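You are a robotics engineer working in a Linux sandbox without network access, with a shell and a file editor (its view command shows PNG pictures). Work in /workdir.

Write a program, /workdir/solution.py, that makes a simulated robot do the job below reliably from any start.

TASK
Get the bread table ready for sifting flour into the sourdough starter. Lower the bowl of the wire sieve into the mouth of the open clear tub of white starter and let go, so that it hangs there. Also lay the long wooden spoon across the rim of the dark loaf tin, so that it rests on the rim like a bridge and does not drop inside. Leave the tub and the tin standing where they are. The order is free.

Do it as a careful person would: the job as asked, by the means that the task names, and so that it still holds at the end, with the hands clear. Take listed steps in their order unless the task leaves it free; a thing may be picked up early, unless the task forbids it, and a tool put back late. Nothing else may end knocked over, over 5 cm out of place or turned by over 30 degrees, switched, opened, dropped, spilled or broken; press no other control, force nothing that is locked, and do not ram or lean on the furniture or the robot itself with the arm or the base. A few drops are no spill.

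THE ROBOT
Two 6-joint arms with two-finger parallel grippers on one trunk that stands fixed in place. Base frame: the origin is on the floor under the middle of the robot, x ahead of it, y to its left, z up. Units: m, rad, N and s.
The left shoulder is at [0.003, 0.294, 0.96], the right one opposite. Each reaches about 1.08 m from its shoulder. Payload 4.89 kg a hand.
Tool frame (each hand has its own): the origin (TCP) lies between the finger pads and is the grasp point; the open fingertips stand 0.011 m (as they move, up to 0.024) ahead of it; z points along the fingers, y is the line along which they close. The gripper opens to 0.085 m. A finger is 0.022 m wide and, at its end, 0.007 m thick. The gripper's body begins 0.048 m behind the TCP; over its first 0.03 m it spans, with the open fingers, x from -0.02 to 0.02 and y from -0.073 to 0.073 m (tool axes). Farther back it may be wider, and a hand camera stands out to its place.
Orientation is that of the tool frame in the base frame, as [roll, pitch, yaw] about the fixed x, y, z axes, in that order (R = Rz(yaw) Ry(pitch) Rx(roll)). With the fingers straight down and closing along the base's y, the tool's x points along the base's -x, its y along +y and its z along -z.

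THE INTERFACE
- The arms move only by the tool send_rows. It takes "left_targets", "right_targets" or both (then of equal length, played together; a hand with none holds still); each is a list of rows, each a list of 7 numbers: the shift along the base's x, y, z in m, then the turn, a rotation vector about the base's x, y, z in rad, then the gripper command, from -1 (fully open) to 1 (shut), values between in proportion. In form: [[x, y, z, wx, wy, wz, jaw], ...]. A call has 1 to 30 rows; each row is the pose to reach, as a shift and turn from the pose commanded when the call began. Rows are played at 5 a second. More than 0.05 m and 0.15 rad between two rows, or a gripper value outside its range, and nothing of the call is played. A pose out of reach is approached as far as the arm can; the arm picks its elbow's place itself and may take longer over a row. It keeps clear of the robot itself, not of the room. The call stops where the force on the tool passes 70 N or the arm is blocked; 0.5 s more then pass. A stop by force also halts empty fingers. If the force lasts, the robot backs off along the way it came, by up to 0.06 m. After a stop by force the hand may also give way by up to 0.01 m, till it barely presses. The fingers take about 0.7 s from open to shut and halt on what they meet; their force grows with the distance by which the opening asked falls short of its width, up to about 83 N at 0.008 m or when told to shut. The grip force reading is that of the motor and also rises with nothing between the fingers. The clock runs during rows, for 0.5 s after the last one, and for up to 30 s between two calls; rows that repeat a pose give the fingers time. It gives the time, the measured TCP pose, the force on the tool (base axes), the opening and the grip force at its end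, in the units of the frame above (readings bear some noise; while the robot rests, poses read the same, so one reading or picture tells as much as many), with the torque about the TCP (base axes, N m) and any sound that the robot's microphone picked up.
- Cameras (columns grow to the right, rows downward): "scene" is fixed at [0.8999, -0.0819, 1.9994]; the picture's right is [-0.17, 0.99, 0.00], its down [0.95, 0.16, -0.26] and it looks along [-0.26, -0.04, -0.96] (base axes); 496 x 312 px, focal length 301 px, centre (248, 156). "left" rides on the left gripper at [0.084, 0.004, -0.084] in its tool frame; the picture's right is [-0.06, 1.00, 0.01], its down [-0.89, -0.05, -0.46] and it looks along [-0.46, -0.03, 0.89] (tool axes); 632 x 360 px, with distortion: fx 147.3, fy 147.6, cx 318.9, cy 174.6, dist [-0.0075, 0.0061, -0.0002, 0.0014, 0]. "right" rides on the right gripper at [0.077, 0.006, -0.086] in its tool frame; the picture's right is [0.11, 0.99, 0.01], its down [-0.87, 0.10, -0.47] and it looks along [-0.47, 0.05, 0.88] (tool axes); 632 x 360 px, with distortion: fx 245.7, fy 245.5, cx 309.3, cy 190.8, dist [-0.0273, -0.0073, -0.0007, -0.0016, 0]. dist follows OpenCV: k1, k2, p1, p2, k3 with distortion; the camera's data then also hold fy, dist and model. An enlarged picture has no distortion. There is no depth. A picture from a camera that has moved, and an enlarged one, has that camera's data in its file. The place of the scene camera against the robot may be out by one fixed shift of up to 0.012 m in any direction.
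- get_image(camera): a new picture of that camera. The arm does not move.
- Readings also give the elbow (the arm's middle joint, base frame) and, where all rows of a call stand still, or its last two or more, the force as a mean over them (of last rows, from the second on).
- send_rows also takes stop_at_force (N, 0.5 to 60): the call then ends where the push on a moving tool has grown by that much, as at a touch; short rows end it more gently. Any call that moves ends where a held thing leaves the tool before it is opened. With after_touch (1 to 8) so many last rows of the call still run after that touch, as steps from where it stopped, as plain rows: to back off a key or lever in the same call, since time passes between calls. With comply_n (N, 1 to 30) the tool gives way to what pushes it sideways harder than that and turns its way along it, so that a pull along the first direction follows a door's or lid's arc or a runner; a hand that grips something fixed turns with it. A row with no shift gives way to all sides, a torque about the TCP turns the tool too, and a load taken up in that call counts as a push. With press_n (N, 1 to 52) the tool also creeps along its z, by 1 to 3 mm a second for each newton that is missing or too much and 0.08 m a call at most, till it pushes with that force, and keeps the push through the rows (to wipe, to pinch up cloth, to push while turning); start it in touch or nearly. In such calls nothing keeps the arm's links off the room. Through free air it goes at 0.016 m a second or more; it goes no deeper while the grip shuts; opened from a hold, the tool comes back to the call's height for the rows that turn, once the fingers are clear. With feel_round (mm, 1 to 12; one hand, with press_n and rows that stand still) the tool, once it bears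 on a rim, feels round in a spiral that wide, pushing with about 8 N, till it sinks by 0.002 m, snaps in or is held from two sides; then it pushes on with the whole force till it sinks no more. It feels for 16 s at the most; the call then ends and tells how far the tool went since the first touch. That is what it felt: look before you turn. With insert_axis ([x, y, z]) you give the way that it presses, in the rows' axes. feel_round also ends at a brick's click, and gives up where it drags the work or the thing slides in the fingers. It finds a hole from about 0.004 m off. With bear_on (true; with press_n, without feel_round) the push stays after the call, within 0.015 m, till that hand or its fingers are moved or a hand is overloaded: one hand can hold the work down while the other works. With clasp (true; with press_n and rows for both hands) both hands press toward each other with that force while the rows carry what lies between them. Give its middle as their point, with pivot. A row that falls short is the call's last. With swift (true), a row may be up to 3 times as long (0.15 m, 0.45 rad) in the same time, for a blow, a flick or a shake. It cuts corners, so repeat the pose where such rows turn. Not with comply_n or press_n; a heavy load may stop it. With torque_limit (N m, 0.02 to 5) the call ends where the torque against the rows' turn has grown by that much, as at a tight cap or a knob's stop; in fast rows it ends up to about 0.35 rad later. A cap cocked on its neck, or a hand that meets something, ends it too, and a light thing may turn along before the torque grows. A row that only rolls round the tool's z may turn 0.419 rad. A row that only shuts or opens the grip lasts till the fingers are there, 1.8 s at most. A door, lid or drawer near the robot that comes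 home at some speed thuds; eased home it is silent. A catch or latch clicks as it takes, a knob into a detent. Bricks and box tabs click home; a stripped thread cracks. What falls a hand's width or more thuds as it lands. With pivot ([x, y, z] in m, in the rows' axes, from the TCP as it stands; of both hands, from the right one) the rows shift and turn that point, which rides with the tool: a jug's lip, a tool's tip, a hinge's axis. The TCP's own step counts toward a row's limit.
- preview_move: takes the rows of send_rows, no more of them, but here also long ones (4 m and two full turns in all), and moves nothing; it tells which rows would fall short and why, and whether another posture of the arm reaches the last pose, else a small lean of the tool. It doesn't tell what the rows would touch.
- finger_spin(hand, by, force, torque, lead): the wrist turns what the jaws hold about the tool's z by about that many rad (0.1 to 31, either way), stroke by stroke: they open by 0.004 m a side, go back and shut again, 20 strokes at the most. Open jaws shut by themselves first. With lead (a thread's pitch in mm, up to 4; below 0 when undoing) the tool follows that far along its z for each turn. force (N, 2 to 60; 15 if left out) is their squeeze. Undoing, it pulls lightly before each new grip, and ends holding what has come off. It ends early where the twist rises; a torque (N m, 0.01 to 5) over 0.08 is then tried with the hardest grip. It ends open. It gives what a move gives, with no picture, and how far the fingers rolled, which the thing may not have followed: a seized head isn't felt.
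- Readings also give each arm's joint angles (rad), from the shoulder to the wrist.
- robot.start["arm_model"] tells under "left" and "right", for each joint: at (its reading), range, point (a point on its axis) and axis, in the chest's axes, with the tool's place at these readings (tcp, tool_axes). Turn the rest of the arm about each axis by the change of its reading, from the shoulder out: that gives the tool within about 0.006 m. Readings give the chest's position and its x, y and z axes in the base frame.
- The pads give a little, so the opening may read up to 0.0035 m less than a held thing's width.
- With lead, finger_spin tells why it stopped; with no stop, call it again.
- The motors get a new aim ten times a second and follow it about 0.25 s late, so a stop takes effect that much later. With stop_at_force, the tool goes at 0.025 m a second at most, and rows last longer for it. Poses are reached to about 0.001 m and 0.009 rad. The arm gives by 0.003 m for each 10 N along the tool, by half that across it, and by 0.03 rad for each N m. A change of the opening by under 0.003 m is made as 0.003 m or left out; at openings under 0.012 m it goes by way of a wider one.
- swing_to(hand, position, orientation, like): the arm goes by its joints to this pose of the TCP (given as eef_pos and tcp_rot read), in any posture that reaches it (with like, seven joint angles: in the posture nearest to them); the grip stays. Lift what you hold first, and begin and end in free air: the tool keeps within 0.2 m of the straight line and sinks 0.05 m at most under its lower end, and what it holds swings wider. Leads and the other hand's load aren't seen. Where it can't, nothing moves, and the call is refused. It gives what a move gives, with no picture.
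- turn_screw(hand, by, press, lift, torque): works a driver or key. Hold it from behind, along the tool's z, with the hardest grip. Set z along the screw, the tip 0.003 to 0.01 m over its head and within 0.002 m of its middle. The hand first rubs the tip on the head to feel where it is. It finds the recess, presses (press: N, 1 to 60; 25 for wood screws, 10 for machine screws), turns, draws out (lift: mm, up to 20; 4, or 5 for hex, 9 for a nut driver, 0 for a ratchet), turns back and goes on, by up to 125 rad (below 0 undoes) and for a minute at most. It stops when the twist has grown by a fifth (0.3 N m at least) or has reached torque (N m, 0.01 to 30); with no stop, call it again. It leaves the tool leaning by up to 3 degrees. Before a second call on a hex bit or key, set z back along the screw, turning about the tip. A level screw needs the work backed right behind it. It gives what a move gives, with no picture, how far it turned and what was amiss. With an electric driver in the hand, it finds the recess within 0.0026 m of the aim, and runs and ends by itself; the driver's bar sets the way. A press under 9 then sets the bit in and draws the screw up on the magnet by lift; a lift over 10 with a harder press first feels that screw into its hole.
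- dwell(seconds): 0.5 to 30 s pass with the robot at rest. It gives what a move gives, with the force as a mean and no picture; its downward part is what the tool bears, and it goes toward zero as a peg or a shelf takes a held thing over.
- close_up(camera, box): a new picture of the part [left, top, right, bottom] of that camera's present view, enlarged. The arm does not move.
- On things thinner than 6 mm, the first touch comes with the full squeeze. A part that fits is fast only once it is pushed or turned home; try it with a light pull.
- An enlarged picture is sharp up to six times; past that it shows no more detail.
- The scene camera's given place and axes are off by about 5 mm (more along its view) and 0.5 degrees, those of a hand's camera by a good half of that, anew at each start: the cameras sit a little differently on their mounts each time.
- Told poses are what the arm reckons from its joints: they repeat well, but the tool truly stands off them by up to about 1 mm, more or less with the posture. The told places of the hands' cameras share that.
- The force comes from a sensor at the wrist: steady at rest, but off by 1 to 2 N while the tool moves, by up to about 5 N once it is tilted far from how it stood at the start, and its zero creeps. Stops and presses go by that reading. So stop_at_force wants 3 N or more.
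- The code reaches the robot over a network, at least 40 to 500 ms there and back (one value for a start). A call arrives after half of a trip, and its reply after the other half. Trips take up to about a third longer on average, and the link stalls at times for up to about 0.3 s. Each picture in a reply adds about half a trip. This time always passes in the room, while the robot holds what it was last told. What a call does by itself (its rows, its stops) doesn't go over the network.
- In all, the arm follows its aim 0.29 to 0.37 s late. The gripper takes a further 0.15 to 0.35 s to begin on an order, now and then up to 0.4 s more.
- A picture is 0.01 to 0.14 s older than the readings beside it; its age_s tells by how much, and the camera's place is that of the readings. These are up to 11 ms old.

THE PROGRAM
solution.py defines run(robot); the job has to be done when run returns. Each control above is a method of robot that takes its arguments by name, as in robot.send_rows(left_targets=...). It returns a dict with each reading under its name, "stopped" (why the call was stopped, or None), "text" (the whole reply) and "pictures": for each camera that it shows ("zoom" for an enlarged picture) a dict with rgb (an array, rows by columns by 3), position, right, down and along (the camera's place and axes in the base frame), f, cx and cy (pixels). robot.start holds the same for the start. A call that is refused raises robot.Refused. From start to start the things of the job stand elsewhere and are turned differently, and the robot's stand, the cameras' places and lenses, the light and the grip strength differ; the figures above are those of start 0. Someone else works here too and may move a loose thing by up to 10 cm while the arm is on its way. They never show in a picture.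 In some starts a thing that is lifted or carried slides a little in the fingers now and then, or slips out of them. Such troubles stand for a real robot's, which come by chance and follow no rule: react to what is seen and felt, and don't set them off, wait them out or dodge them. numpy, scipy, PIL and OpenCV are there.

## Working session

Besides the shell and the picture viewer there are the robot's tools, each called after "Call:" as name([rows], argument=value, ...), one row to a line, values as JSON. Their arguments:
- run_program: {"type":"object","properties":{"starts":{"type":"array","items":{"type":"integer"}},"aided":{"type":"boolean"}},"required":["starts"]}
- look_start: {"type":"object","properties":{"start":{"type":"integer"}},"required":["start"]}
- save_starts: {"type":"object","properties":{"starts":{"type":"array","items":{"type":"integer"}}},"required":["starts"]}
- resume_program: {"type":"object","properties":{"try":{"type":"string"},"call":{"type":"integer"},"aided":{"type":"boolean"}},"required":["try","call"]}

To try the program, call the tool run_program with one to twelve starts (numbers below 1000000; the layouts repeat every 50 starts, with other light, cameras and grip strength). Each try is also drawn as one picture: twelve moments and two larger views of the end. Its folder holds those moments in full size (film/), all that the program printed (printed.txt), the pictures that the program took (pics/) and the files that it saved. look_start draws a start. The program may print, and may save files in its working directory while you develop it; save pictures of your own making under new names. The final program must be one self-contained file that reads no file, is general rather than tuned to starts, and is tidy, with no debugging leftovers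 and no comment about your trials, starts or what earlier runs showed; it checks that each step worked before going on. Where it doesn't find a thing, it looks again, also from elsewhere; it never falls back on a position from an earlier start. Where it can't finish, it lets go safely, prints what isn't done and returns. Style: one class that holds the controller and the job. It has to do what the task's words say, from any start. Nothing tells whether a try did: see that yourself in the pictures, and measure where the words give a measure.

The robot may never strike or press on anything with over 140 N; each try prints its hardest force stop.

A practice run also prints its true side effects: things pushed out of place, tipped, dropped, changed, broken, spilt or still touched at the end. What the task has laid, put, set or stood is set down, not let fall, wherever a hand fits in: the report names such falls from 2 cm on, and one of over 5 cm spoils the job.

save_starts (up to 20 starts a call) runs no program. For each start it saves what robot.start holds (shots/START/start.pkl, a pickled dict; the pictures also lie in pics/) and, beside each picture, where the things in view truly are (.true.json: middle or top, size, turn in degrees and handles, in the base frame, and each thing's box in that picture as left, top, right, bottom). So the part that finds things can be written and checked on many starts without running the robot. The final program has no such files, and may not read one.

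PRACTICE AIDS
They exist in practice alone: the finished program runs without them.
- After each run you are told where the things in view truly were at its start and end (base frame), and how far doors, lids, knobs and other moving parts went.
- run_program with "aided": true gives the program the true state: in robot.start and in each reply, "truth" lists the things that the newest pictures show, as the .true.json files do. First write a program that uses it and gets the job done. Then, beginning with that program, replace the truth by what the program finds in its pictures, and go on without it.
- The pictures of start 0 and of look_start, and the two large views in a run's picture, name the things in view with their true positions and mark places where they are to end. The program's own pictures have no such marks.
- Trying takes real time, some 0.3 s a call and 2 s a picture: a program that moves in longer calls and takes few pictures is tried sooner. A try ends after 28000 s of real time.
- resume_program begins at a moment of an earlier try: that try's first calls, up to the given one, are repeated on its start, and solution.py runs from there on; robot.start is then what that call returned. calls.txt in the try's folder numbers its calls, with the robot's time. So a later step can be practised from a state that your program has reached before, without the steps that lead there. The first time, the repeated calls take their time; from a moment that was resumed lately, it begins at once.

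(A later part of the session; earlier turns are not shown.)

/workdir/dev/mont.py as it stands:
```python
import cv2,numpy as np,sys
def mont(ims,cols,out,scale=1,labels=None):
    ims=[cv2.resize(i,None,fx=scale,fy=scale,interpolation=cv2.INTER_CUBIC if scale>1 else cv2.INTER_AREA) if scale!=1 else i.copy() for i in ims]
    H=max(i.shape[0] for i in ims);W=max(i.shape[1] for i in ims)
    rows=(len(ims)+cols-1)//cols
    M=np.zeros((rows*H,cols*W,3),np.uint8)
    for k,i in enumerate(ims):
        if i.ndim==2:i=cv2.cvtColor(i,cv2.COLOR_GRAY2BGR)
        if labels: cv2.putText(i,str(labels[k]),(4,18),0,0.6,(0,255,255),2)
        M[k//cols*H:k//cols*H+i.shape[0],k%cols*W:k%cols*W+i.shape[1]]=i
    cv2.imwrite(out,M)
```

View /workdir/dev/m1.png

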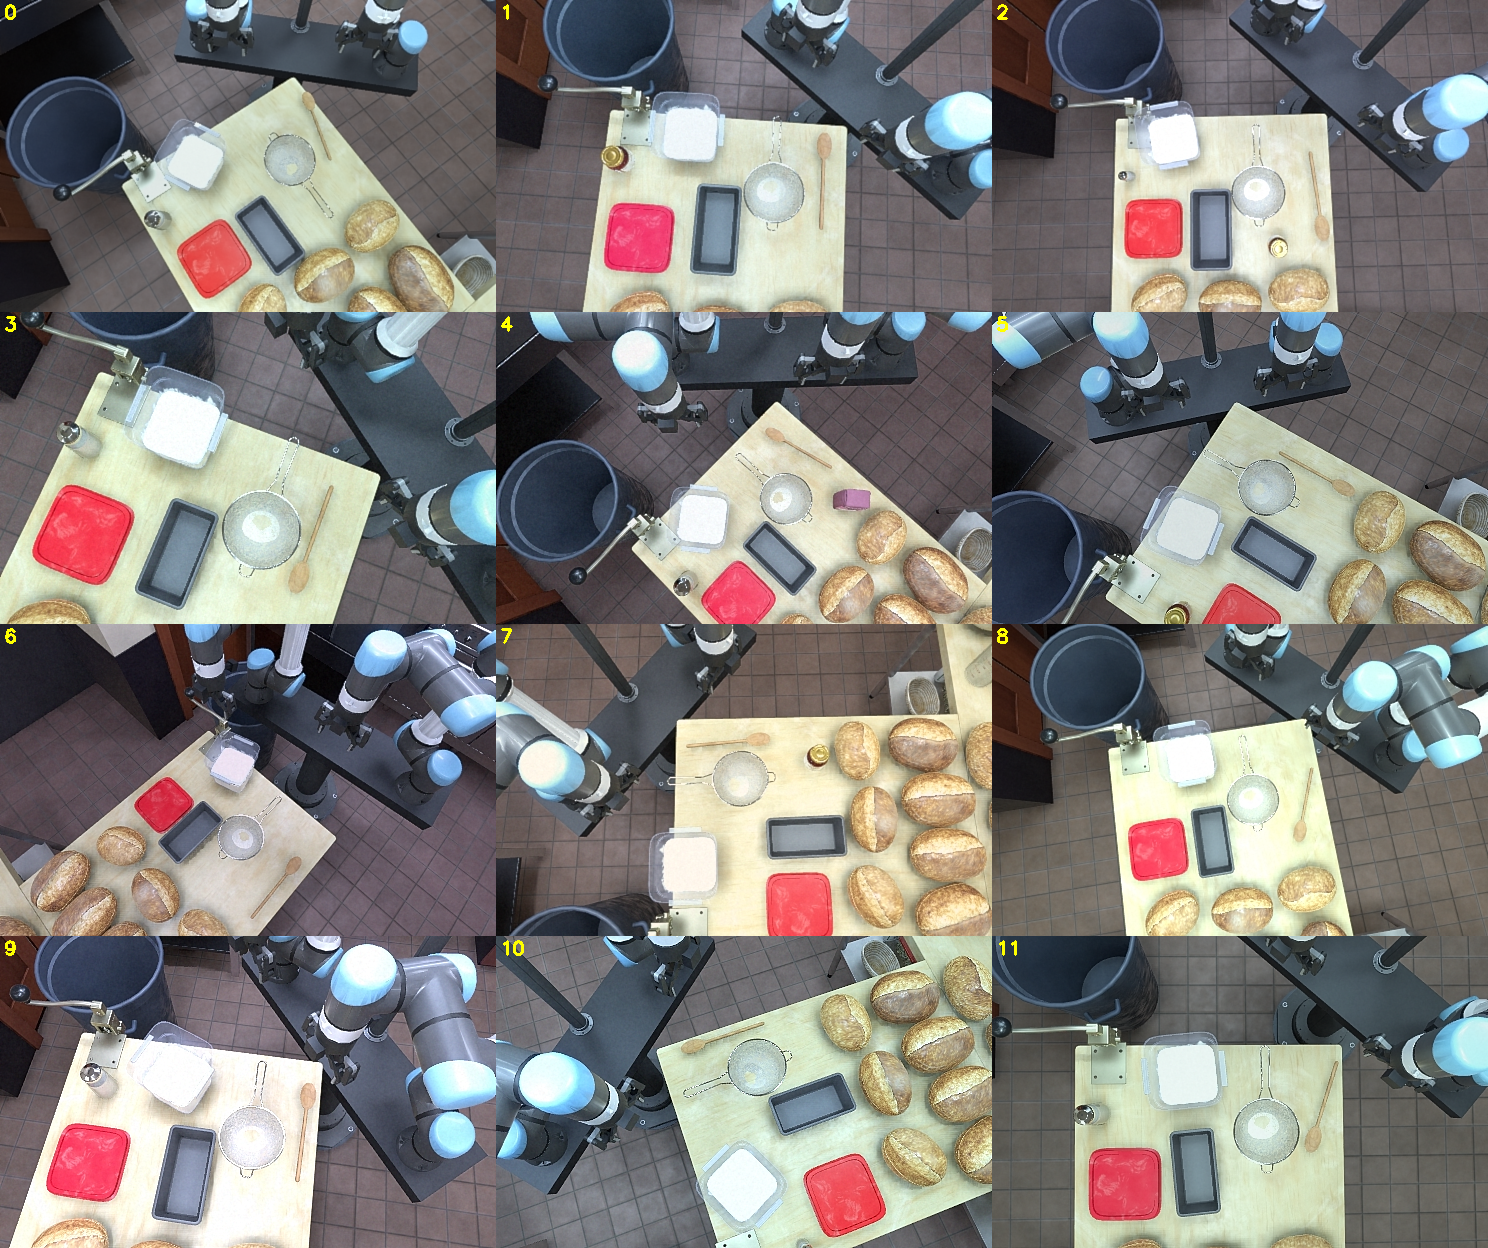

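```bash
cd /workdir; cat > solution.py <<'E'
import numpy as np, pickle
def run(robot):
    s=robot.start
    print(s['truth'])
    tr=s['truth']
    things = tr if isinstance(tr,list) else tr['things']
    p=s['pictures']['scene']
    out={}
    for t in things:
        d=np.array(t['centre'])-p['position']
        z=d@p['along']; u=p['cx']+p['f']*(d@p['right'])/z; v=p['cy']+p['f']*(d@p['down'])/z
        h=p['f']*t['size'][0]*0.55/z
        r=robot.close_up(camera='scene',box=[int(u-h),int(v-h),int(u+h),int(v+h)])
        print(r['text'])
        z=r['pictures']['zoom']; print({k:(v if k!='rgb' else v.shape) for k,v in z.items()})
E
python3 -c "
import pickle,numpy as np
for i in range(40):
    d=pickle.load(open(f'shots/{i}/start.pkl','rb'))
    p=d['pictures']
    print(i,p['scene']['position'],p['scene']['along'].round(2),p['scene']['f'],p['scene']['rgb'].shape,p['scene'].get('dist'),[ (p[h]['f'],p[h]['rgb'].shape[:2],(p[h]['position']-d[h+'_eef_pos']).round(3).tolist()) for h in ('left','right')],d['left_eef_pos'],d['right_eef_pos'])
"
```

```text
0 [ 0.8999 -0.0819  1.9994] [-0.26 -0.04 -0.96] 300.8 (312, 496, 3) None [(147.3, (360, 632), [-0.082, 0.005, 0.085]), (245.7, (360, 632), [-0.077, 0.005, 0.087])] [0.3637, 0.1352, 1.2803] [0.4192, -0.2218, 1.2803]
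1 [ 0.6747 -0.0663  2.041 ] [-0.11 -0.1  -0.99] 332.0 (312, 496, 3) None [(183.9, (360, 632), [-0.077, -0.0, 0.08]), (156.2, (360, 632), [-0.076, -0.005, 0.083])] [0.38, 0.0801, 1.3095] [0.3279, -0.2077, 1.3322]
2 [6.7220e-01 6.0000e-04 2.0566e+00] [-0.08 -0.08 -0.99] 309.1 (312, 496, 3) None [(160.5, (360, 632), [-0.078, 0.005, 0.082]), (162.5, (360, 632), [-0.079, 0.001, 0.082])] [0.3568, 0.1537, 1.3352] [0.3286, -0.2083, 1.3444]
3 [ 0.6209 -0.0175  2.0037] [-0.09 -0.17 -0.98] 422.5 (312, 496, 3) None [(160.6, (360, 632), [-0.073, -0.002, 0.083]), (289.4, (360, 632), [-0.084, -0.002, 0.086])] [0.3812, 0.074, 1.2957] [0.3758, -0.2889, 1.3197]
4 [ 0.7334 -0.1427  1.9311] [-0.19  0.   -0.98] 311.1 (312, 496, 3) None [(185.7, (360, 632), [-0.073, 0.001, 0.083]), (167.6, (360, 632), [-0.084, 0.004, 0.085])] [0.3854, 0.0469, 1.2472] [0.476, -0.2959, 1.2272]
5 [ 0.7299 -0.0568  1.9911] [-0.26  0.06 -0.96] 314.8 (312, 496, 3) None [(246.1, (360, 632), [-0.079, -0.004, 0.086]), (215.6, (360, 632), [-0.077, -0.007, 0.085])] [0.364, 0.1344, 1.2922] [0.3518, -0.1639, 1.293]
6 [0.8581 0.1696 1.8703] [-0.32 -0.26 -0.91] 270.3 (312, 496, 3) None [(150.0, (360, 632), [-0.079, 0.002, 0.087]), (171.2, (360, 632), [-0.074, -0.002, 0.082])] [0.3792, 0.082, 1.2411] [0.4984, -0.2565, 1.2195]
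7 [ 0.6879 -0.1921  2.0412] [-0.12  0.16 -0.98] 322.7 (312, 496, 3) None [(169.7, (360, 632), [-0.079, 0.003, 0.085]), (167.1, (360, 632), [-0.081, -0.003, 0.086])] [0.375, 0.0995, 1.2957] [0.3821, -0.2797, 1.2956]
8 [0.702  0.0345 2.0664] [-0.13 -0.09 -0.99] 287.2 (312, 496, 3) None [(144.0, (360, 632), [-0.076, -0.003, 0.081]), (159.9, (360, 632), [-0.078, 0.005, 0.081])] [0.3776, 0.0884, 1.3174] [0.3402, -0.1863, 1.3169]
9 [0.6463 0.3314 1.9763] [-0.17 -0.29 -0.94] 358.1 (312, 496, 3) None [(191.4, (360, 632), [-0.077, -0.003, 0.082]), (150.4, (360, 632), [-0.079, -0.007, 0.081])] [0.3621, 0.1396, 1.293] [0.3595, -0.1466, 1.2927]
10 [ 0.7027 -0.1922  1.9844] [-0.11  0.21 -0.97] 342.8 (312, 496, 3) None [(172.6, (360, 632), [-0.083, -0.001, 0.085]), (215.2, (360, 632), [-0.081, -0.002, 0.082])] [0.3679, 0.1238, 1.288] [0.4276, -0.2056, 1.2662]
11 [ 0.6448 -0.1042  2.0899] [-0.04  0.   -1.  ] 377.2 (312, 496, 3) None [(184.1, (360, 632), [-0.08, 0.003, 0.081]), (191.7, (360, 632), [-0.085, -0.003, 0.086])] [0.3749, 0.1014, 1.3115] [0.329, -0.2051, 1.3119]
12 [ 0.5708 -0.1158  1.9077] [-0.07  0.06 -1.  ] 310.4 (312, 496, 3) None [(245.5, (360, 632), [-0.077, -0.003, 0.086]), (167.4, (360, 632), [-0.084, 0.001, 0.084])] [0.5152, 0.2191, 1.2207] [0.3549, -0.1564, 1.2716]
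13 [ 0.8261 -0.0285  1.8842] [-0.25 -0.09 -0.97] 315.1 (312, 496, 3) None [(208.9, (360, 632), [-0.077, 0.0, 0.082]), (246.4, (360, 632), [-0.078, 0.003, 0.081])] [0.4534, 0.137, 1.214] [0.5293, -0.3621, 1.2358]
14 [0.7228 0.0368 1.9248] [-0.2  -0.16 -0.97] 308.5 (312, 496, 3) None [(189.0, (360, 632), [-0.078, 0.003, 0.085]), (141.1, (360, 632), [-0.077, 0.005, 0.084])] [0.3863, 0.0351, 1.2142] [0.4443, -0.4083, 1.2701]
15 [ 0.7502 -0.3318  1.9938] [-0.21  0.19 -0.96] 309.0 (312, 496, 3) None [(152.2, (360, 632), [-0.08, -0.003, 0.085]), (180.3, (360, 632), [-0.082, 0.001, 0.083])] [0.3812, 0.0737, 1.3223] [0.3306, -0.2019, 1.3227]
16 [0.6005 0.1267 2.2414] [-0.07 -0.18 -0.98] 428.6 (312, 496, 3) None [(222.8, (360, 632), [-0.073, -0.005, 0.082]), (142.0, (360, 632), [-0.078, 0.002, 0.086])] [0.4665, 0.0851, 1.1934] [0.4839, -0.2823, 1.2029]
17 [ 0.7424 -0.0118  2.0202] [-0.16 -0.1  -0.98] 292.8 (312, 496, 3) None [(156.4, (360, 632), [-0.079, 0.003, 0.086]), (142.4, (360, 632), [-0.08, -0.004, 0.086])] [0.3772, 0.0909, 1.3255] [0.3314, -0.2018, 1.3568]
18 [ 0.6855 -0.1275  1.9404] [-0.12  0.08 -0.99] 310.6 (312, 496, 3) None [(202.2, (360, 632), [-0.082, 0.006, 0.082]), (180.1, (360, 632), [-0.078, -0.0, 0.083])] [0.3794, 0.0822, 1.235] [0.3258, -0.2104, 1.319]
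19 [ 0.6425 -0.3935  1.9444] [-0.08  0.26 -0.96] 348.1 (312, 496, 3) None [(202.0, (360, 632), [-0.081, 0.002, 0.08]), (207.9, (360, 632), [-0.076, -0.002, 0.082])] [0.3876, 0.0274, 1.2211] [0.3973, -0.26, 1.283]
20 [ 0.6994 -0.0175  1.9156] [-0.16 -0.01 -0.99] 330.4 (312, 496, 3) None [(169.9, (360, 632), [-0.073, -0.005, 0.08]), (164.8, (360, 632), [-0.083, -0.003, 0.086])] [0.4285, 0.2033, 1.2542] [0.4299, -0.2006, 1.2487]
21 [0.7727 0.0449 2.0349] [-0.16 -0.11 -0.98] 307.3 (312, 496, 3) None [(153.5, (360, 632), [-0.08, -0.002, 0.082]), (222.4, (360, 632), [-0.076, -0.007, 0.084])] [0.3736, 0.1048, 1.3408] [0.3493, -0.1703, 1.3125]
22 [0.6367 0.0417 1.9223] [-0.08 -0.23 -0.97] 382.2 (312, 496, 3) None [(142.3, (360, 632), [-0.075, 0.001, 0.086]), (175.6, (360, 632), [-0.077, 0.001, 0.086])] [0.3857, 0.0443, 1.1938] [0.3938, -0.2657, 1.2753]
23 [ 0.7747 -0.0143  1.8716] [-0.22 -0.1  -0.97] 320.1 (312, 496, 3) None [(226.9, (360, 632), [-0.079, -0.004, 0.082]), (207.6, (360, 632), [-0.08, -0.005, 0.081])] [0.3714, 0.1113, 1.2545] [0.4709, -0.3048, 1.2632]
24 [ 0.2782 -0.0952  1.8645] [ 0.19 -0.02 -0.98] 360.8 (312, 496, 3) None [(159.7, (360, 632), [-0.08, 0.004, 0.081]), (155.6, (360, 632), [-0.083, -0.004, 0.084])] [0.3844, 0.0532, 1.2681] [0.397, -0.2604, 1.3019]
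25 [0.865  0.0762 1.9813] [-0.27 -0.16 -0.95] 284.7 (312, 496, 3) None [(161.4, (360, 632), [-0.073, 0.002, 0.083]), (196.5, (360, 632), [-0.082, 0.001, 0.086])] [0.384, 0.056, 1.3138] [0.4244, -0.2126, 1.2796]
26 [ 0.7108 -0.1533  1.9083] [-0.18  0.07 -0.98] 321.3 (312, 496, 3) None [(164.2, (360, 632), [-0.079, 0.006, 0.083]), (158.4, (360, 632), [-0.074, 0.001, 0.081])] [0.4489, 0.1531, 1.2456] [0.4697, -0.3061, 1.2692]
27 [0.7594 0.0336 1.8532] [-0.23 -0.15 -0.96] 334.3 (312, 496, 3) None [(158.5, (360, 632), [-0.08, 0.0, 0.084]), (158.4, (360, 632), [-0.077, -0.001, 0.081])] [0.3719, 0.1105, 1.2729] [0.4125, -0.2353, 1.2633]
28 [ 0.717  -0.2217  1.844 ] [-0.17  0.26 -0.95] 328.6 (312, 496, 3) None [(160.5, (360, 632), [-0.077, 0.004, 0.08]), (153.8, (360, 632), [-0.075, 0.0, 0.081])] [0.4331, 0.1935, 1.2305] [0.4109, -0.2375, 1.289]
29 [ 0.6498 -0.0949  2.0511] [-0.1   0.05 -0.99] 337.8 (312, 496, 3) None [(305.8, (360, 632), [-0.08, -0.004, 0.084]), (225.9, (360, 632), [-0.085, -0.003, 0.084])] [0.3758, 0.0952, 1.3069] [0.3496, -0.1692, 1.3072]
30 [ 0.7157 -0.1881  2.0505] [-0.21  0.18 -0.96] 315.6 (312, 496, 3) None [(263.9, (360, 632), [-0.076, -0.003, 0.086]), (163.5, (360, 632), [-0.082, -0.006, 0.086])] [0.3586, 0.1482, 1.3017] [0.3495, -0.1687, 1.3028]
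31 [ 0.5604 -0.0246  2.0814] [-0.11 -0.05 -0.99] 252.8 (312, 496, 3) None [(204.6, (360, 632), [-0.077, 0.0, 0.082]), (225.1, (360, 632), [-0.08, -0.007, 0.082])] [0.3643, 0.1335, 1.294] [0.3489, -0.1697, 1.3479]
32 [0.8259 0.2174 1.8746] [-0.26 -0.23 -0.94] 296.5 (312, 496, 3) None [(178.5, (360, 632), [-0.079, -0.004, 0.087]), (197.8, (360, 632), [-0.082, 0.005, 0.084])] [0.3489, 0.1693, 1.3124] [0.4287, -0.2025, 1.2736]
33 [ 0.6525 -0.1762  1.885 ] [-0.14  0.08 -0.99] 321.3 (312, 496, 3) None [(233.9, (360, 632), [-0.078, -0.004, 0.087]), (152.9, (360, 632), [-0.08, 0.001, 0.083])] [0.3784, 0.0853, 1.2467] [0.4026, -0.2506, 1.2874]
34 [0.6905 0.0639 2.0575] [-0.17 -0.17 -0.97] 325.5 (312, 496, 3) None [(212.8, (360, 632), [-0.08, -0.002, 0.085]), (275.1, (360, 632), [-0.077, -0.006, 0.085])] [0.38, 0.0801, 1.3082] [0.3744, -0.2917, 1.3638]
35 [ 0.5485 -0.1479  2.0715] [-0.    0.12 -0.99] 369.5 (312, 496, 3) None [(141.7, (360, 632), [-0.078, -0.004, 0.087]), (139.3, (360, 632), [-0.077, -0.001, 0.087])] [0.3793, 0.0821, 1.3206] [0.3521, -0.163, 1.3207]
36 [ 0.6531 -0.2688  1.8655] [-0.1   0.31 -0.95] 359.7 (312, 496, 3) None [(177.9, (360, 632), [-0.075, -0.002, 0.08]), (152.0, (360, 632), [-0.081, -0.005, 0.081])] [0.3742, 0.102, 1.3085] [0.3578, -0.1499, 1.2956]
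37 [ 0.6488 -0.3592  2.0194] [-0.13  0.28 -0.95] 325.0 (312, 496, 3) None [(164.1, (360, 632), [-0.076, 0.002, 0.08]), (133.0, (360, 632), [-0.082, -0.006, 0.084])] [0.3702, 0.1147, 1.3466] [0.3258, -0.2102, 1.3143]
38 [0.7944 0.1638 2.2575] [-0.2  -0.09 -0.98] 423.3 (312, 496, 3) None [(269.7, (360, 632), [-0.073, -0.001, 0.083]), (178.3, (360, 632), [-0.085, -0.007, 0.085])] [0.4819, 0.2858, 1.2406] [0.4433, -0.1696, 1.231]
39 [ 0.5491 -0.088   1.9064] [-0.01  0.12 -0.99] 408.6 (312, 496, 3) None [(240.1, (360, 632), [-0.078, -0.001, 0.086]), (164.8, (360, 632), [-0.08, 0.002, 0.085])] [0.4314, 0.1975, 1.2444] [0.4076, -0.2424, 1.2754]
```

Call:
run_program(starts=[0], aided=true)

```text
start 0: the program ran to its end; ended at 1 s after 4 calls; force stops 0; side effects: none; picture: runs/003_start0/film.png
truly, at the start (base frame, m): sieve middle [0.663, 0.066, 0.937], turned 45.0 degrees; starter tub middle [0.68, -0.305, 0.989], turned -17.0 degrees; wooden spoon middle [0.44, 0.116, 0.896], turned -154.0 degrees; loaf tin middle [0.882, -0.012, 0.923], turned 45.0 degrees
truly, at the end (base frame, m): sieve middle [0.663, 0.066, 0.937], turned 45.0 degrees; starter tub middle [0.68, -0.305, 0.989], turned -17.0 degrees; wooden spoon middle [0.44, 0.116, 0.896], turned -154.0 degrees; loaf tin middle [0.882, -0.012, 0.923], turned 45.0 degrees
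[{'name': 'sieve', 'centre': [0.663, 0.066, 0.937], 'size': [0.358, 0.175, 0.096], 'yaw': 45.0, 'tilt': 0, 'foot_top_z': [0.889, 0.985], 'handles': [[0.742, 0.145, 0.951]]}, {'name': 'starter tub', 'centre': [0.68, -0.305, 0.989], 'size': [0.215, 0.188, 0.201], 'yaw': -17.0, 'tilt': 0, 'foot_top_z': [0.889, 1.089]}, {'name': 'wooden spoon', 'centre': [0.44, 0.116, 0.896], 'size': [0.296, 0.048, 0.016], 'yaw': -154.0, 'tilt': 0, 'foot_top_z': [0.889, 0.904], 'handles': [[0.493, 0.142, 0.895]]}, {'name': 'loaf tin', 'centre': [0.882, -0.012, 0.923], 'size': [0.248, 0.129, 0.069], 'yaw': 45.0, 'tilt': 0, 'foot_top_z': [0.889, 0.958]}]
2.84 times; it has an f, cx and cy of its own
{'position': array([ 0.8999, -0.0819,  1.9994]), 'right': array([-0.167,  0.986,  0.   ]), 'down': array([ 0.9514,  0.1611, -0.2626]), 'along': array([-0.2589, -0.0438, -0.9649]), 'f': 853.2, 'cx': 103.3, 'cy': 96.4, 'age_s': 0.118, 'rgb': (312, 496, 3)}
4.59 times; it has an f, cx and cy of its own
{'position': array([ 0.8999, -0.0819,  1.9994]), 'right': array([-0.167,  0.986,  0.   ]), 'down': array([ 0.9514,  0.1611, -0.2626]), 'along': array([-0.2589, -0.0438, -0.9649]), 'f': 1380.1, 'cx': 493.5, 'cy': 133.1, 'age_s': 0.093, 'rgb': (312, 496, 3)}
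3.71 times; it has an f, cx and cy of its own
{'position': array([ 0.8999, -0.0819,  1.9994]), 'right': array([-0.167,  0.986,  0.   ]), 'down': array([ 0.9514,  0.1611, -0.2626]), 'along': array([-0.2589, -0.0438, -0.9649]), 'f': 1117.2, 'cx': -8.3, 'cy': 267.4, 'age_s': 0.068, 'rgb': (312, 496, 3)}
3.95 times; it has an f, cx and cy of its own
{'position': array([ 0.8999, -0.0819,  1.9994]), 'right': array([-0.167,  0.986,  0.   ]), 'down': array([ 0.9514,  0.1611, -0.2626]), 'along': array([-0.2589, -0.0438, -0.9649]), 'f': 1187.9, 'cx': 167.0, 'cy': -158.0, 'age_s': 0.091, 'rgb': (312, 496, 3)}
```

View /workdir/dev/m2.png

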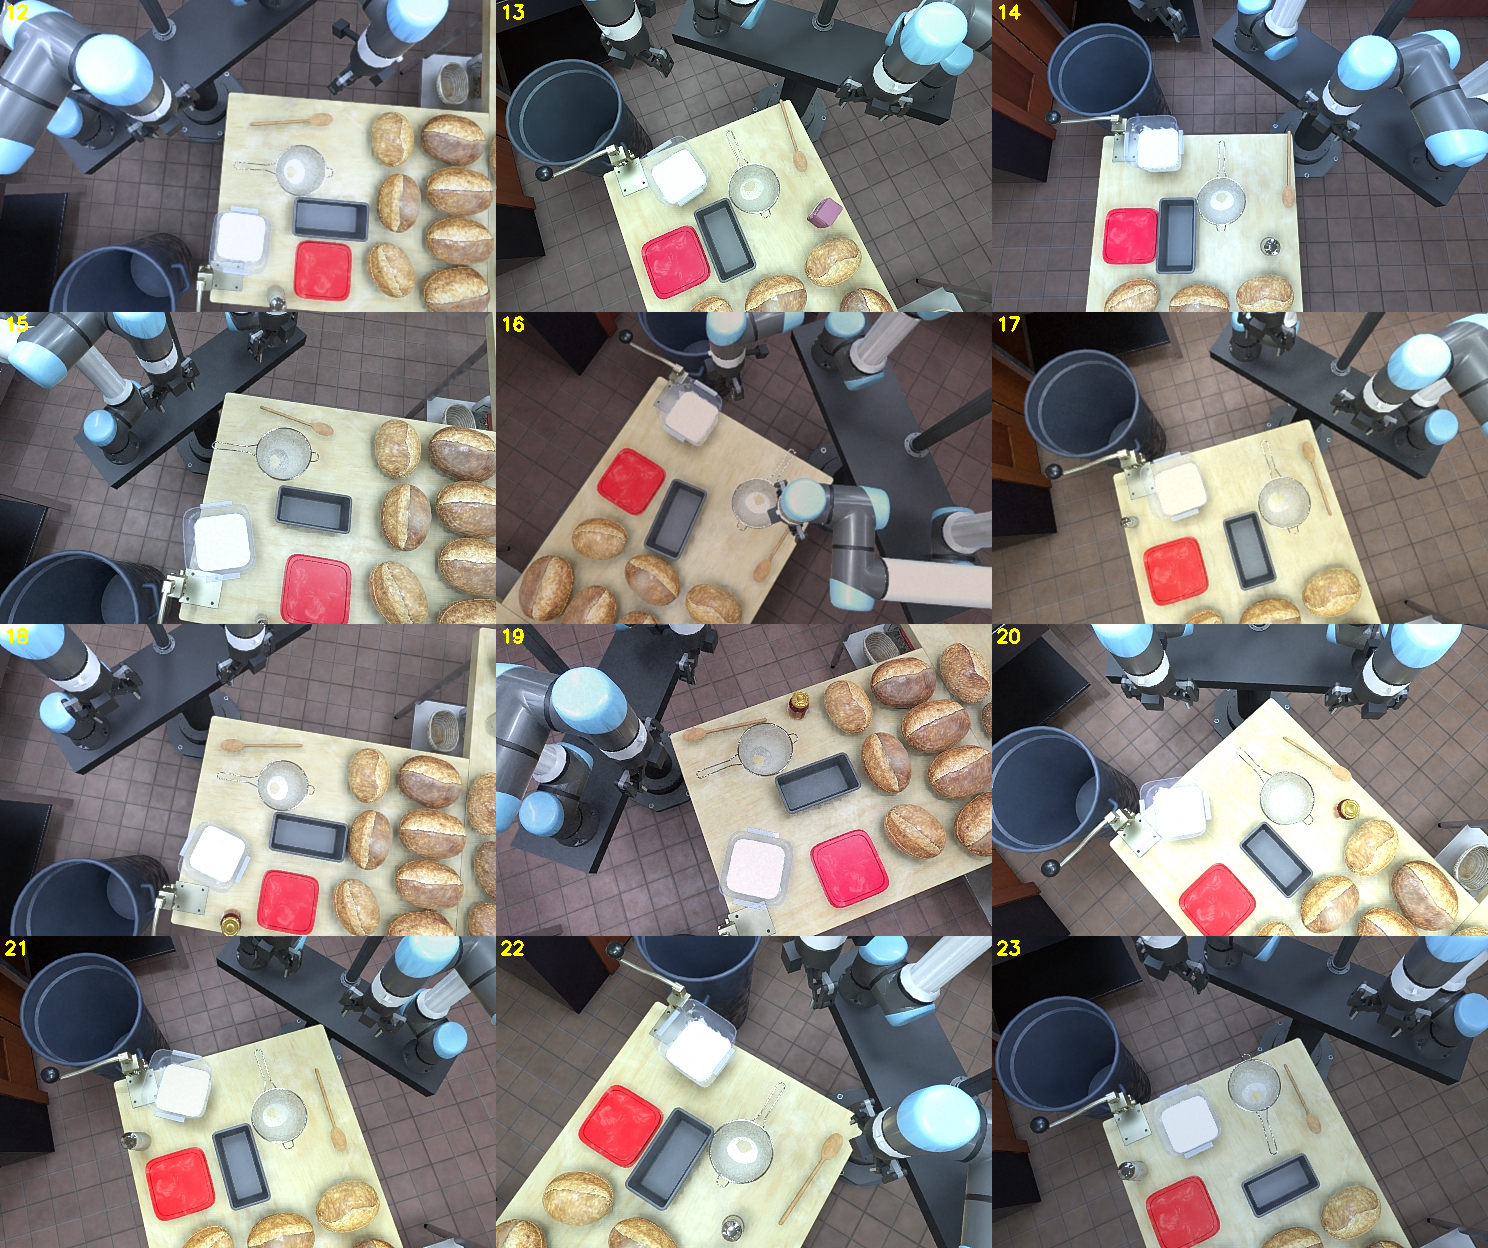

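```bash
cd /workdir; ls -R runs/003_start0; python3 -c "
import sys,glob; sys.path.insert(0,'dev')
from mont import *
mont([cv2.imread(f) for f in sorted(glob.glob('runs/003_start0/pics/*zoom*.png'))],2,'dev/m1.png',scale=1.6)"
```

```text
runs/003_start0:
calls.txt
film
film.png
pics
printed.txt
solution.py

runs/003_start0/film:
00_0s.png
01_0s.png
02_0s.png
03_0s.png
04_0s.png
05_0s.png
06_1s.png
07_1s.png
08_1s.png
09_1s.png
10_1s.png
11_1s.png

runs/003_start0/pics:
000_left.json
000_left.png
000_right.json
000_right.png
000_scene.json
000_scene.png
001_zoom.json
001_zoom.png
002_zoom.json
002_zoom.png
003_zoom.json
003_zoom.png
004_zoom.json
004_zoom.png
```

View /workdir/dev/m1.png

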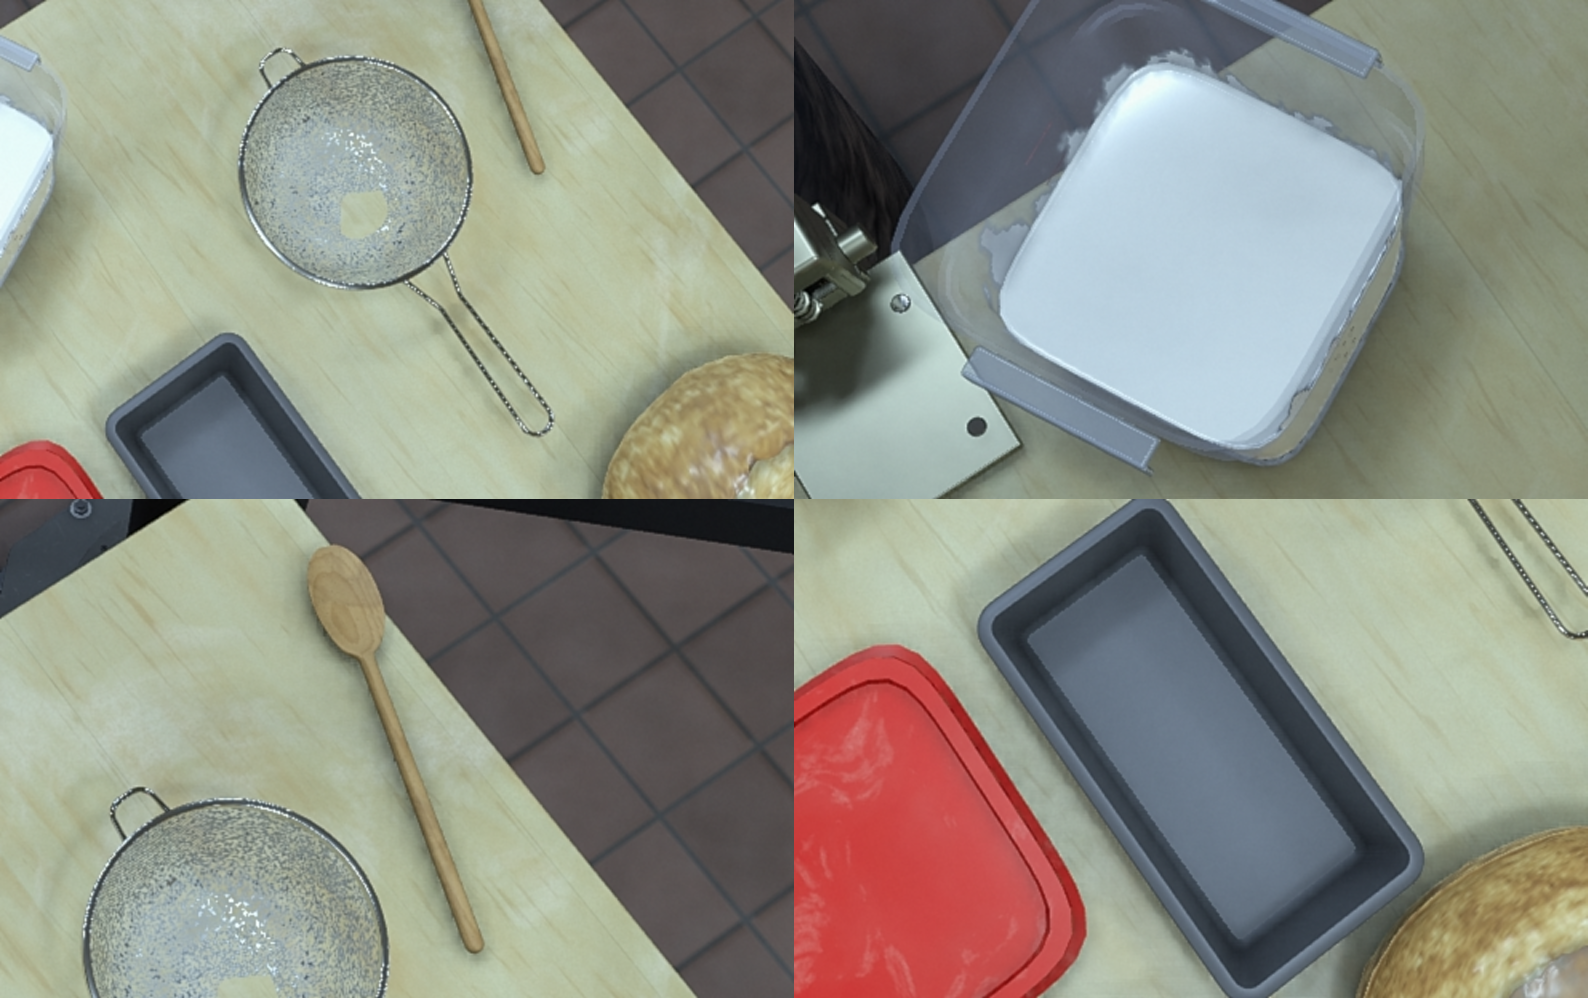

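```bash
cd /workdir; cat > dev/base.py <<'E'
import numpy as np, cv2
from scipy.spatial.transform import Rotation as Rot
Z=np.array([0,0,1.])
def unit(v): v=np.asarray(v,float); return v/np.linalg.norm(v)
def heading(a): return np.array([np.cos(a),np.sin(a),0.])
def frame(x,z):
    z=unit(z); x=unit(x-z*(x@z)); return np.column_stack([x,np.cross(z,x),z])
def project(p,P):
    d=np.atleast_2d(P)-p['position']; z=d@p['along']; x=d@p['right']/z; y=d@p['down']/z
    if p.get('dist') is not None:
        k1,k2,p1,p2,k3=p['dist']; r=x*x+y*y; g=1+r*(k1+r*(k2+r*k3))
        x,y=x*g+2*p1*x*y+p2*(r+2*x*x),y*g+p1*(r+2*y*y)+2*p2*x*y
    return np.c_[p['cx']+p['f']*x,p['cy']+p.get('fy',p['f'])*y]
class C:
    def __init__(s,robot):
        s.r=robot; s.st=dict(robot.start); s.jaw={'left':-1,'right':-1}; s.mount={}
        for h in s.jaw:
            p=robot.start['pictures'][h]; t,R=s.pose(h)
            s.mount[h]=(R.T@(p['position']-t),R.T@np.column_stack([p['right'],p['down'],p['along']]))
    def pose(s,h): return np.array(s.st[h+'_eef_pos']),Rot.from_euler('xyz',s.st[h+'_tcp_rot']).as_matrix()
    def call(s,name,**k):
        r=getattr(s.r,name)(**k); s.st.update(r); return r
    def cam(s,h):
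        p=dict(s.r.start['pictures'][h])
        if h!='scene':
            t,R=s.pose(h); A=R@s.mount[h][1]; p.update(position=t+R@s.mount[h][0],right=A[:,0],down=A[:,1],along=A[:,2])
        return p
    def move(s,h,pos=None,R=None,jaw=None,step=.04,**k):
        if jaw is not None: s.jaw[h]=jaw
        t,R0=s.pose(h)
        pos=t if pos is None else np.asarray(pos); R=R0 if R is None else R
        w=Rot.from_matrix(R@R0.T).as_rotvec(); d=pos-t
        n=int(min(30,max(1,np.ceil(np.linalg.norm(d)/step),np.ceil(np.linalg.norm(w)/.13))))
        rows=[[*(d*i/n),*(w*i/n),s.jaw[h]] for i in range(1,n+1)]
        r=s.call('send_rows',**{h+'_targets':[[float(x) for x in q] for q in rows]},**k)
        t,R0=s.pose(h)
        print('move',h,pos.round(3),'err',(t-pos).round(4),Rot.from_matrix(R@R0.T).magnitude().round(4),r['stopped'],'F',r[h+'_force'],'T',r[h+'_wrist_torque'],'w',r[h+'_width'],r[h+'_grip_force'],'t',r['clock'])
        return r
    def aim(s,h,eye,target,down=None):
        a=unit(np.array(target)-eye)
        d=Z if down is None else down
        d=unit(d-a*(d@a)); A=np.column_stack([np.cross(d,a),d,a]); R=A@s.mount[h][1].T
        return s.move(h,eye-R@s.mount[h][0],R)
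    def zoom(s,h,c,rad):
        p=s.cam(h); u,v=project(p,c)[0]; k=p['f']*rad/((c-p['position'])@p['along'])
        H,W=p['rgb'].shape[:2]
        return s.call('close_up',camera=h,box=[int(max(0,u-k)),int(max(0,v-k)),int(min(W,u+k)),int(min(H,v+k))])
E
cat dev/base.py > solution.py; cat >> solution.py <<'E'
def run(robot):
    c=C(robot); T={t['name']:t for t in robot.start['truth']}
    S=np.array(T['sieve']['centre']); B=np.array(T['starter tub']['centre'])
    for az,el,d in [(135,35,.42),(135,55,.40),(180,50,.38),(160,80,.40)]:
        e=S+d*(heading(np.radians(az))*np.cos(np.radians(el))+Z*np.sin(np.radians(el)))
        r=c.aim('left',e,S); print(r['text'], list(r['pictures']))
        r=c.zoom('left',S,.13); print(r['text'],list(r))
    c.move('left',[.35,.35,1.3],frame(heading(np.pi),-Z))
    for az,el,d in [(180,40,.4),(130,50,.35),(215,55,.35),(180,85,.35)]:
        e=B+.05*Z+d*(heading(np.radians(az))*np.cos(np.radians(el))+Z*np.sin(np.radians(el)))
        c.aim('right',e,B+.05*Z); c.zoom('right',B+.04*Z,.15)
E
```

```text
(no output)
```

Call:
run_program(starts=[0], aided=true)

```text
start 0: the program crashed; ended at 2 s after 1 calls; force stops 0; side effects: none; picture: runs/004_start0/film.png
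truly, at the start (base frame, m): sieve middle [0.663, 0.066, 0.937], turned 45.0 degrees; starter tub middle [0.68, -0.305, 0.989], turned -17.0 degrees; wooden spoon middle [0.44, 0.116, 0.896], turned -154.0 degrees; loaf tin middle [0.882, -0.012, 0.923], turned 45.0 degrees
truly, at the end (base frame, m): sieve middle [0.663, 0.066, 0.937], turned 45.0 degrees; starter tub middle [0.68, -0.305, 0.989], turned -17.0 degrees; wooden spoon middle [0.44, 0.116, 0.896], turned -154.0 degrees; loaf tin middle [0.882, -0.012, 0.923], turned 45.0 degrees; golden sourdough loaf middle [0.792, 0.336, 0.935]
Traceback (most recent call last):
  File "solution.py", line 53, in run
    r=c.aim('left',e,S); print(r['text'], list(r['pictures']))
  File "solution.py", line 43, in aim
    return s.move(h,eye-R@s.mount[h][0],R)
           ~~~~~~^^^^^^^^^^^^^^^^^^^^^^^^^
  File "solution.py", line 37, in move
    print('move',h,pos.round(3),'err',(t-pos).round(4),Rot.from_matrix(R@R0.T).magnitude().round(4),r['stopped'],'F',r[h+'_force'],'T',r[h+'_wrist_torque'],'w',r[h+'_width'],r[h+'_grip_force'],'t',r['clock'])
                                                       ^^^^^^^^^^^^^^^^^^^^^^^^^^^^^^^^^^^^^^^^^
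AttributeError: 'float' object has no attribute 'round'
```

```bash
cd /workdir; sed -i 's/Rot.from_matrix(R@R0.T).magnitude().round(4)/round(Rot.from_matrix(R@R0.T).magnitude(),4)/' dev/base.py solution.py
```

```text
(no output)
```

Call:
run_program(starts=[0], aided=true)

```text
start 0: the program ran to its end; ended at 23 s after 17 calls; force stops 0; side effects: none; picture: runs/005_start0/film.png
truly, at the start (base frame, m): sieve middle [0.663, 0.066, 0.937], turned 45.0 degrees; starter tub middle [0.68, -0.305, 0.989], turned -17.0 degrees; wooden spoon middle [0.44, 0.116, 0.896], turned -154.0 degrees; loaf tin middle [0.882, -0.012, 0.923], turned 45.0 degrees
truly, at the end (base frame, m): sieve middle [0.663, 0.066, 0.937], turned 45.0 degrees; starter tub middle [0.68, -0.305, 0.989], turned -17.0 degrees; wooden spoon middle [0.44, 0.116, 0.896], turned -154.0 degrees; loaf tin middle [0.882, -0.012, 0.923], turned 45.0 degrees; can opener crank middle [0.799, -0.616, 1.029], turned to 0.0 degrees (shut 0.0, open 360.0); sugar pourer middle [0.898, -0.396, 0.957], turned 123.0 degrees
truly, parts that move: can opener crank turns from 0 (shut) to 360 (open) degrees: 0 at the start, 0 to 0 on the way, 0 at the end; can opener post slides from 0 (shut) to 207 (open) mm: -0 at the start, -0 to -0 on the way, -0 at the end
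 0.4012, 1.3841]
right_eef_pos: [0.419, -0.2217, 1.2803]
right_tcp_rot: [3.141, 0.0, 3.141]
right_force: [0.0, 0.3, -0.1]
right_wrist_torque: [-0.04, 0.0, 0.0]
right_width: 0.0852
right_grip_force: 0.0
right_joint angles: [0.171, -0.182, 0.0, 1.375, 1.194, 1.571, 0.171]
right_elbow: [-0.017, -0.4262, 1.378]
left joints allow a turn about the tool's z of: [3.491, -2.443]
chest position: [0.0, -0.0001, 0.96]
chest axes: [[1.0, -0.0001, 0.0002], [0.0001, 1.0, -0.0001], [-0.0002, 0.0001, 1.0]] []
3.54 times; it has an f, cx and cy of its own ['stopped', 'text', '3.54 times; it has an f, cx and cy of its own', 'truth', 'pictures']
move left [0.649 0.072 1.226] err [-0.0089  0.0003 -0.0056] 0.0413 None F [0.4, -0.5, 0.1] T [0.07, 0.04, 0.01] w 0.0852 0.2 t 8.8
clock: 8.8
left_eef_pos: [0.6397, 0.0724, 1.2201]
left_tcp_rot: [3.115, -0.263, 2.876]
left_force: [0.4, -0.5, 0.1]
left_wrist_torque: [0.07, 0.04, 0.01]
left_width: 0.0852
left_grip_force: 0.2
left_joint angles: [0.344, 0.859, 0.0, 0.045, 0.639, 1.576, 0.075]
left_elbow: [0.3611, 0.305, 1.2381]
left hand out of reach, approached as far as the arm can: row 5 (row 5: joint 3 at its end (1 is at the shoulder); short by 0.011 m and 0.052 rad)
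right_eef_pos: [0.4191, -0.2219, 1.2803]
right_tcp_rot: [3.141, 0.0, 3.141]
right_force: [0.3, 0.4, 0.2]
right_wrist_torque: [-0.05, 0.04, -0.01]
right_width: 0.0852
right_grip_force: 0.0
right_joint angles: [0.171, -0.182, 0.0, 1.375, 1.194, 1.571, 0.171]
right_elbow: [-0.017, -0.4262, 1.378]
left joints allow a turn about the tool's z of: [2.967, -2.967]
chest position: [0.0, -0.0001, 0.96]
chest axes: [[1.0, 0.0, 0.0002], [0.0, 1.0, 0.0], [-0.0002, 0.0, 1.0]] []
3.69 times; it has an f, cx and cy of its own ['stopped', 'text', '3.69 times; it has an f, cx and cy of its own', 'truth', 'pictures']
move left [0.35 0.35 1.3 ] err [-0.0011  0.0002  0.0002] 0.0049 None F [0.5, -0.4, -0.1] T [0.08, 0.07, -0.01] w 0.0852 0.0 t 12.3
move right [ 0.476 -0.318  1.243] err [-0.0005  0.      0.0007] 0.0067 None F [-1.1, 1.2, -0.2] T [-0.15, -0.14, -0.08] w 0.0852 0.0 t 13.9
move right [ 0.584 -0.211  1.237] err [ 0.0006 -0.     -0.0007] 0.0089 None F [-0.2, -0.4, -0.8] T [0.04, -0.06, 0.02] w 0.0852 0.0 t 16.4
move right [ 0.593 -0.382  1.248] err [-0.0001 -0.0004  0.0003] 0.0076 None F [0.2, 1.1, 0.4] T [-0.16, 0.05, -0.01] w 0.0852 0.0 t 20.0
move right [ 0.684 -0.318  1.278] err [-0.0157 -0.0112 -0.006 ] 0.1386 None F [1.3, -1.4, -0.1] T [0.18, 0.16, -0.05] w 0.0852 0.0 t 22.4
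```

```bash
cd /workdir; grep ^move runs/005_start0/printed.txt; python3 -c "
import sys,glob; sys.path.insert(0,'dev')
from mont import *
mont([cv2.imread(f)[::-1,::-1] for f in sorted(glob.glob('runs/005_start0/pics/*zoom*.png'))],2,'dev/m1.png',scale=1.1)"
```

```text
move left [0.5   0.23  1.142] err [-0.0002 -0.0003  0.0004] 0.0039 None F [-0.9, 0.7, -0.9] T [-0.11, -0.17, -0.02] w 0.0852 0.2 t 2.1
move left [0.567 0.163 1.192] err [-0.0001 -0.0002 -0.0004] 0.0076 None F [0.1, 0.2, -0.3] T [-0.03, 0.01, -0.02] w 0.0852 0.1 t 3.9
move left [0.518 0.067 1.164] err [-0.0001  0.0006  0.0003] 0.006 None F [-0.4, 1.0, -0.4] T [-0.13, -0.04, -0.05] w 0.0852 0.1 t 6.4
move left [0.649 0.072 1.226] err [-0.0089  0.0003 -0.0056] 0.0413 None F [0.4, -0.5, 0.1] T [0.07, 0.04, 0.01] w 0.0852 0.2 t 8.8
move left [0.35 0.35 1.3 ] err [-0.0011  0.0002  0.0002] 0.0049 None F [0.5, -0.4, -0.1] T [0.08, 0.07, -0.01] w 0.0852 0.0 t 12.3
move right [ 0.476 -0.318  1.243] err [-0.0005  0.      0.0007] 0.0067 None F [-1.1, 1.2, -0.2] T [-0.15, -0.14, -0.08] w 0.0852 0.0 t 13.9
move right [ 0.584 -0.211  1.237] err [ 0.0006 -0.     -0.0007] 0.0089 None F [-0.2, -0.4, -0.8] T [0.04, -0.06, 0.02] w 0.0852 0.0 t 16.4
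move right [ 0.593 -0.382  1.248] err [-0.0001 -0.0004  0.0003] 0.0076 None F [0.2, 1.1, 0.4] T [-0.16, 0.05, -0.01] w 0.0852 0.0 t 20.0
move right [ 0.684 -0.318  1.278] err [-0.0157 -0.0112 -0.006 ] 0.1386 None F [1.3, -1.4, -0.1] T [0.18, 0.16, -0.05] w 0.0852 0.0 t 22.4
```

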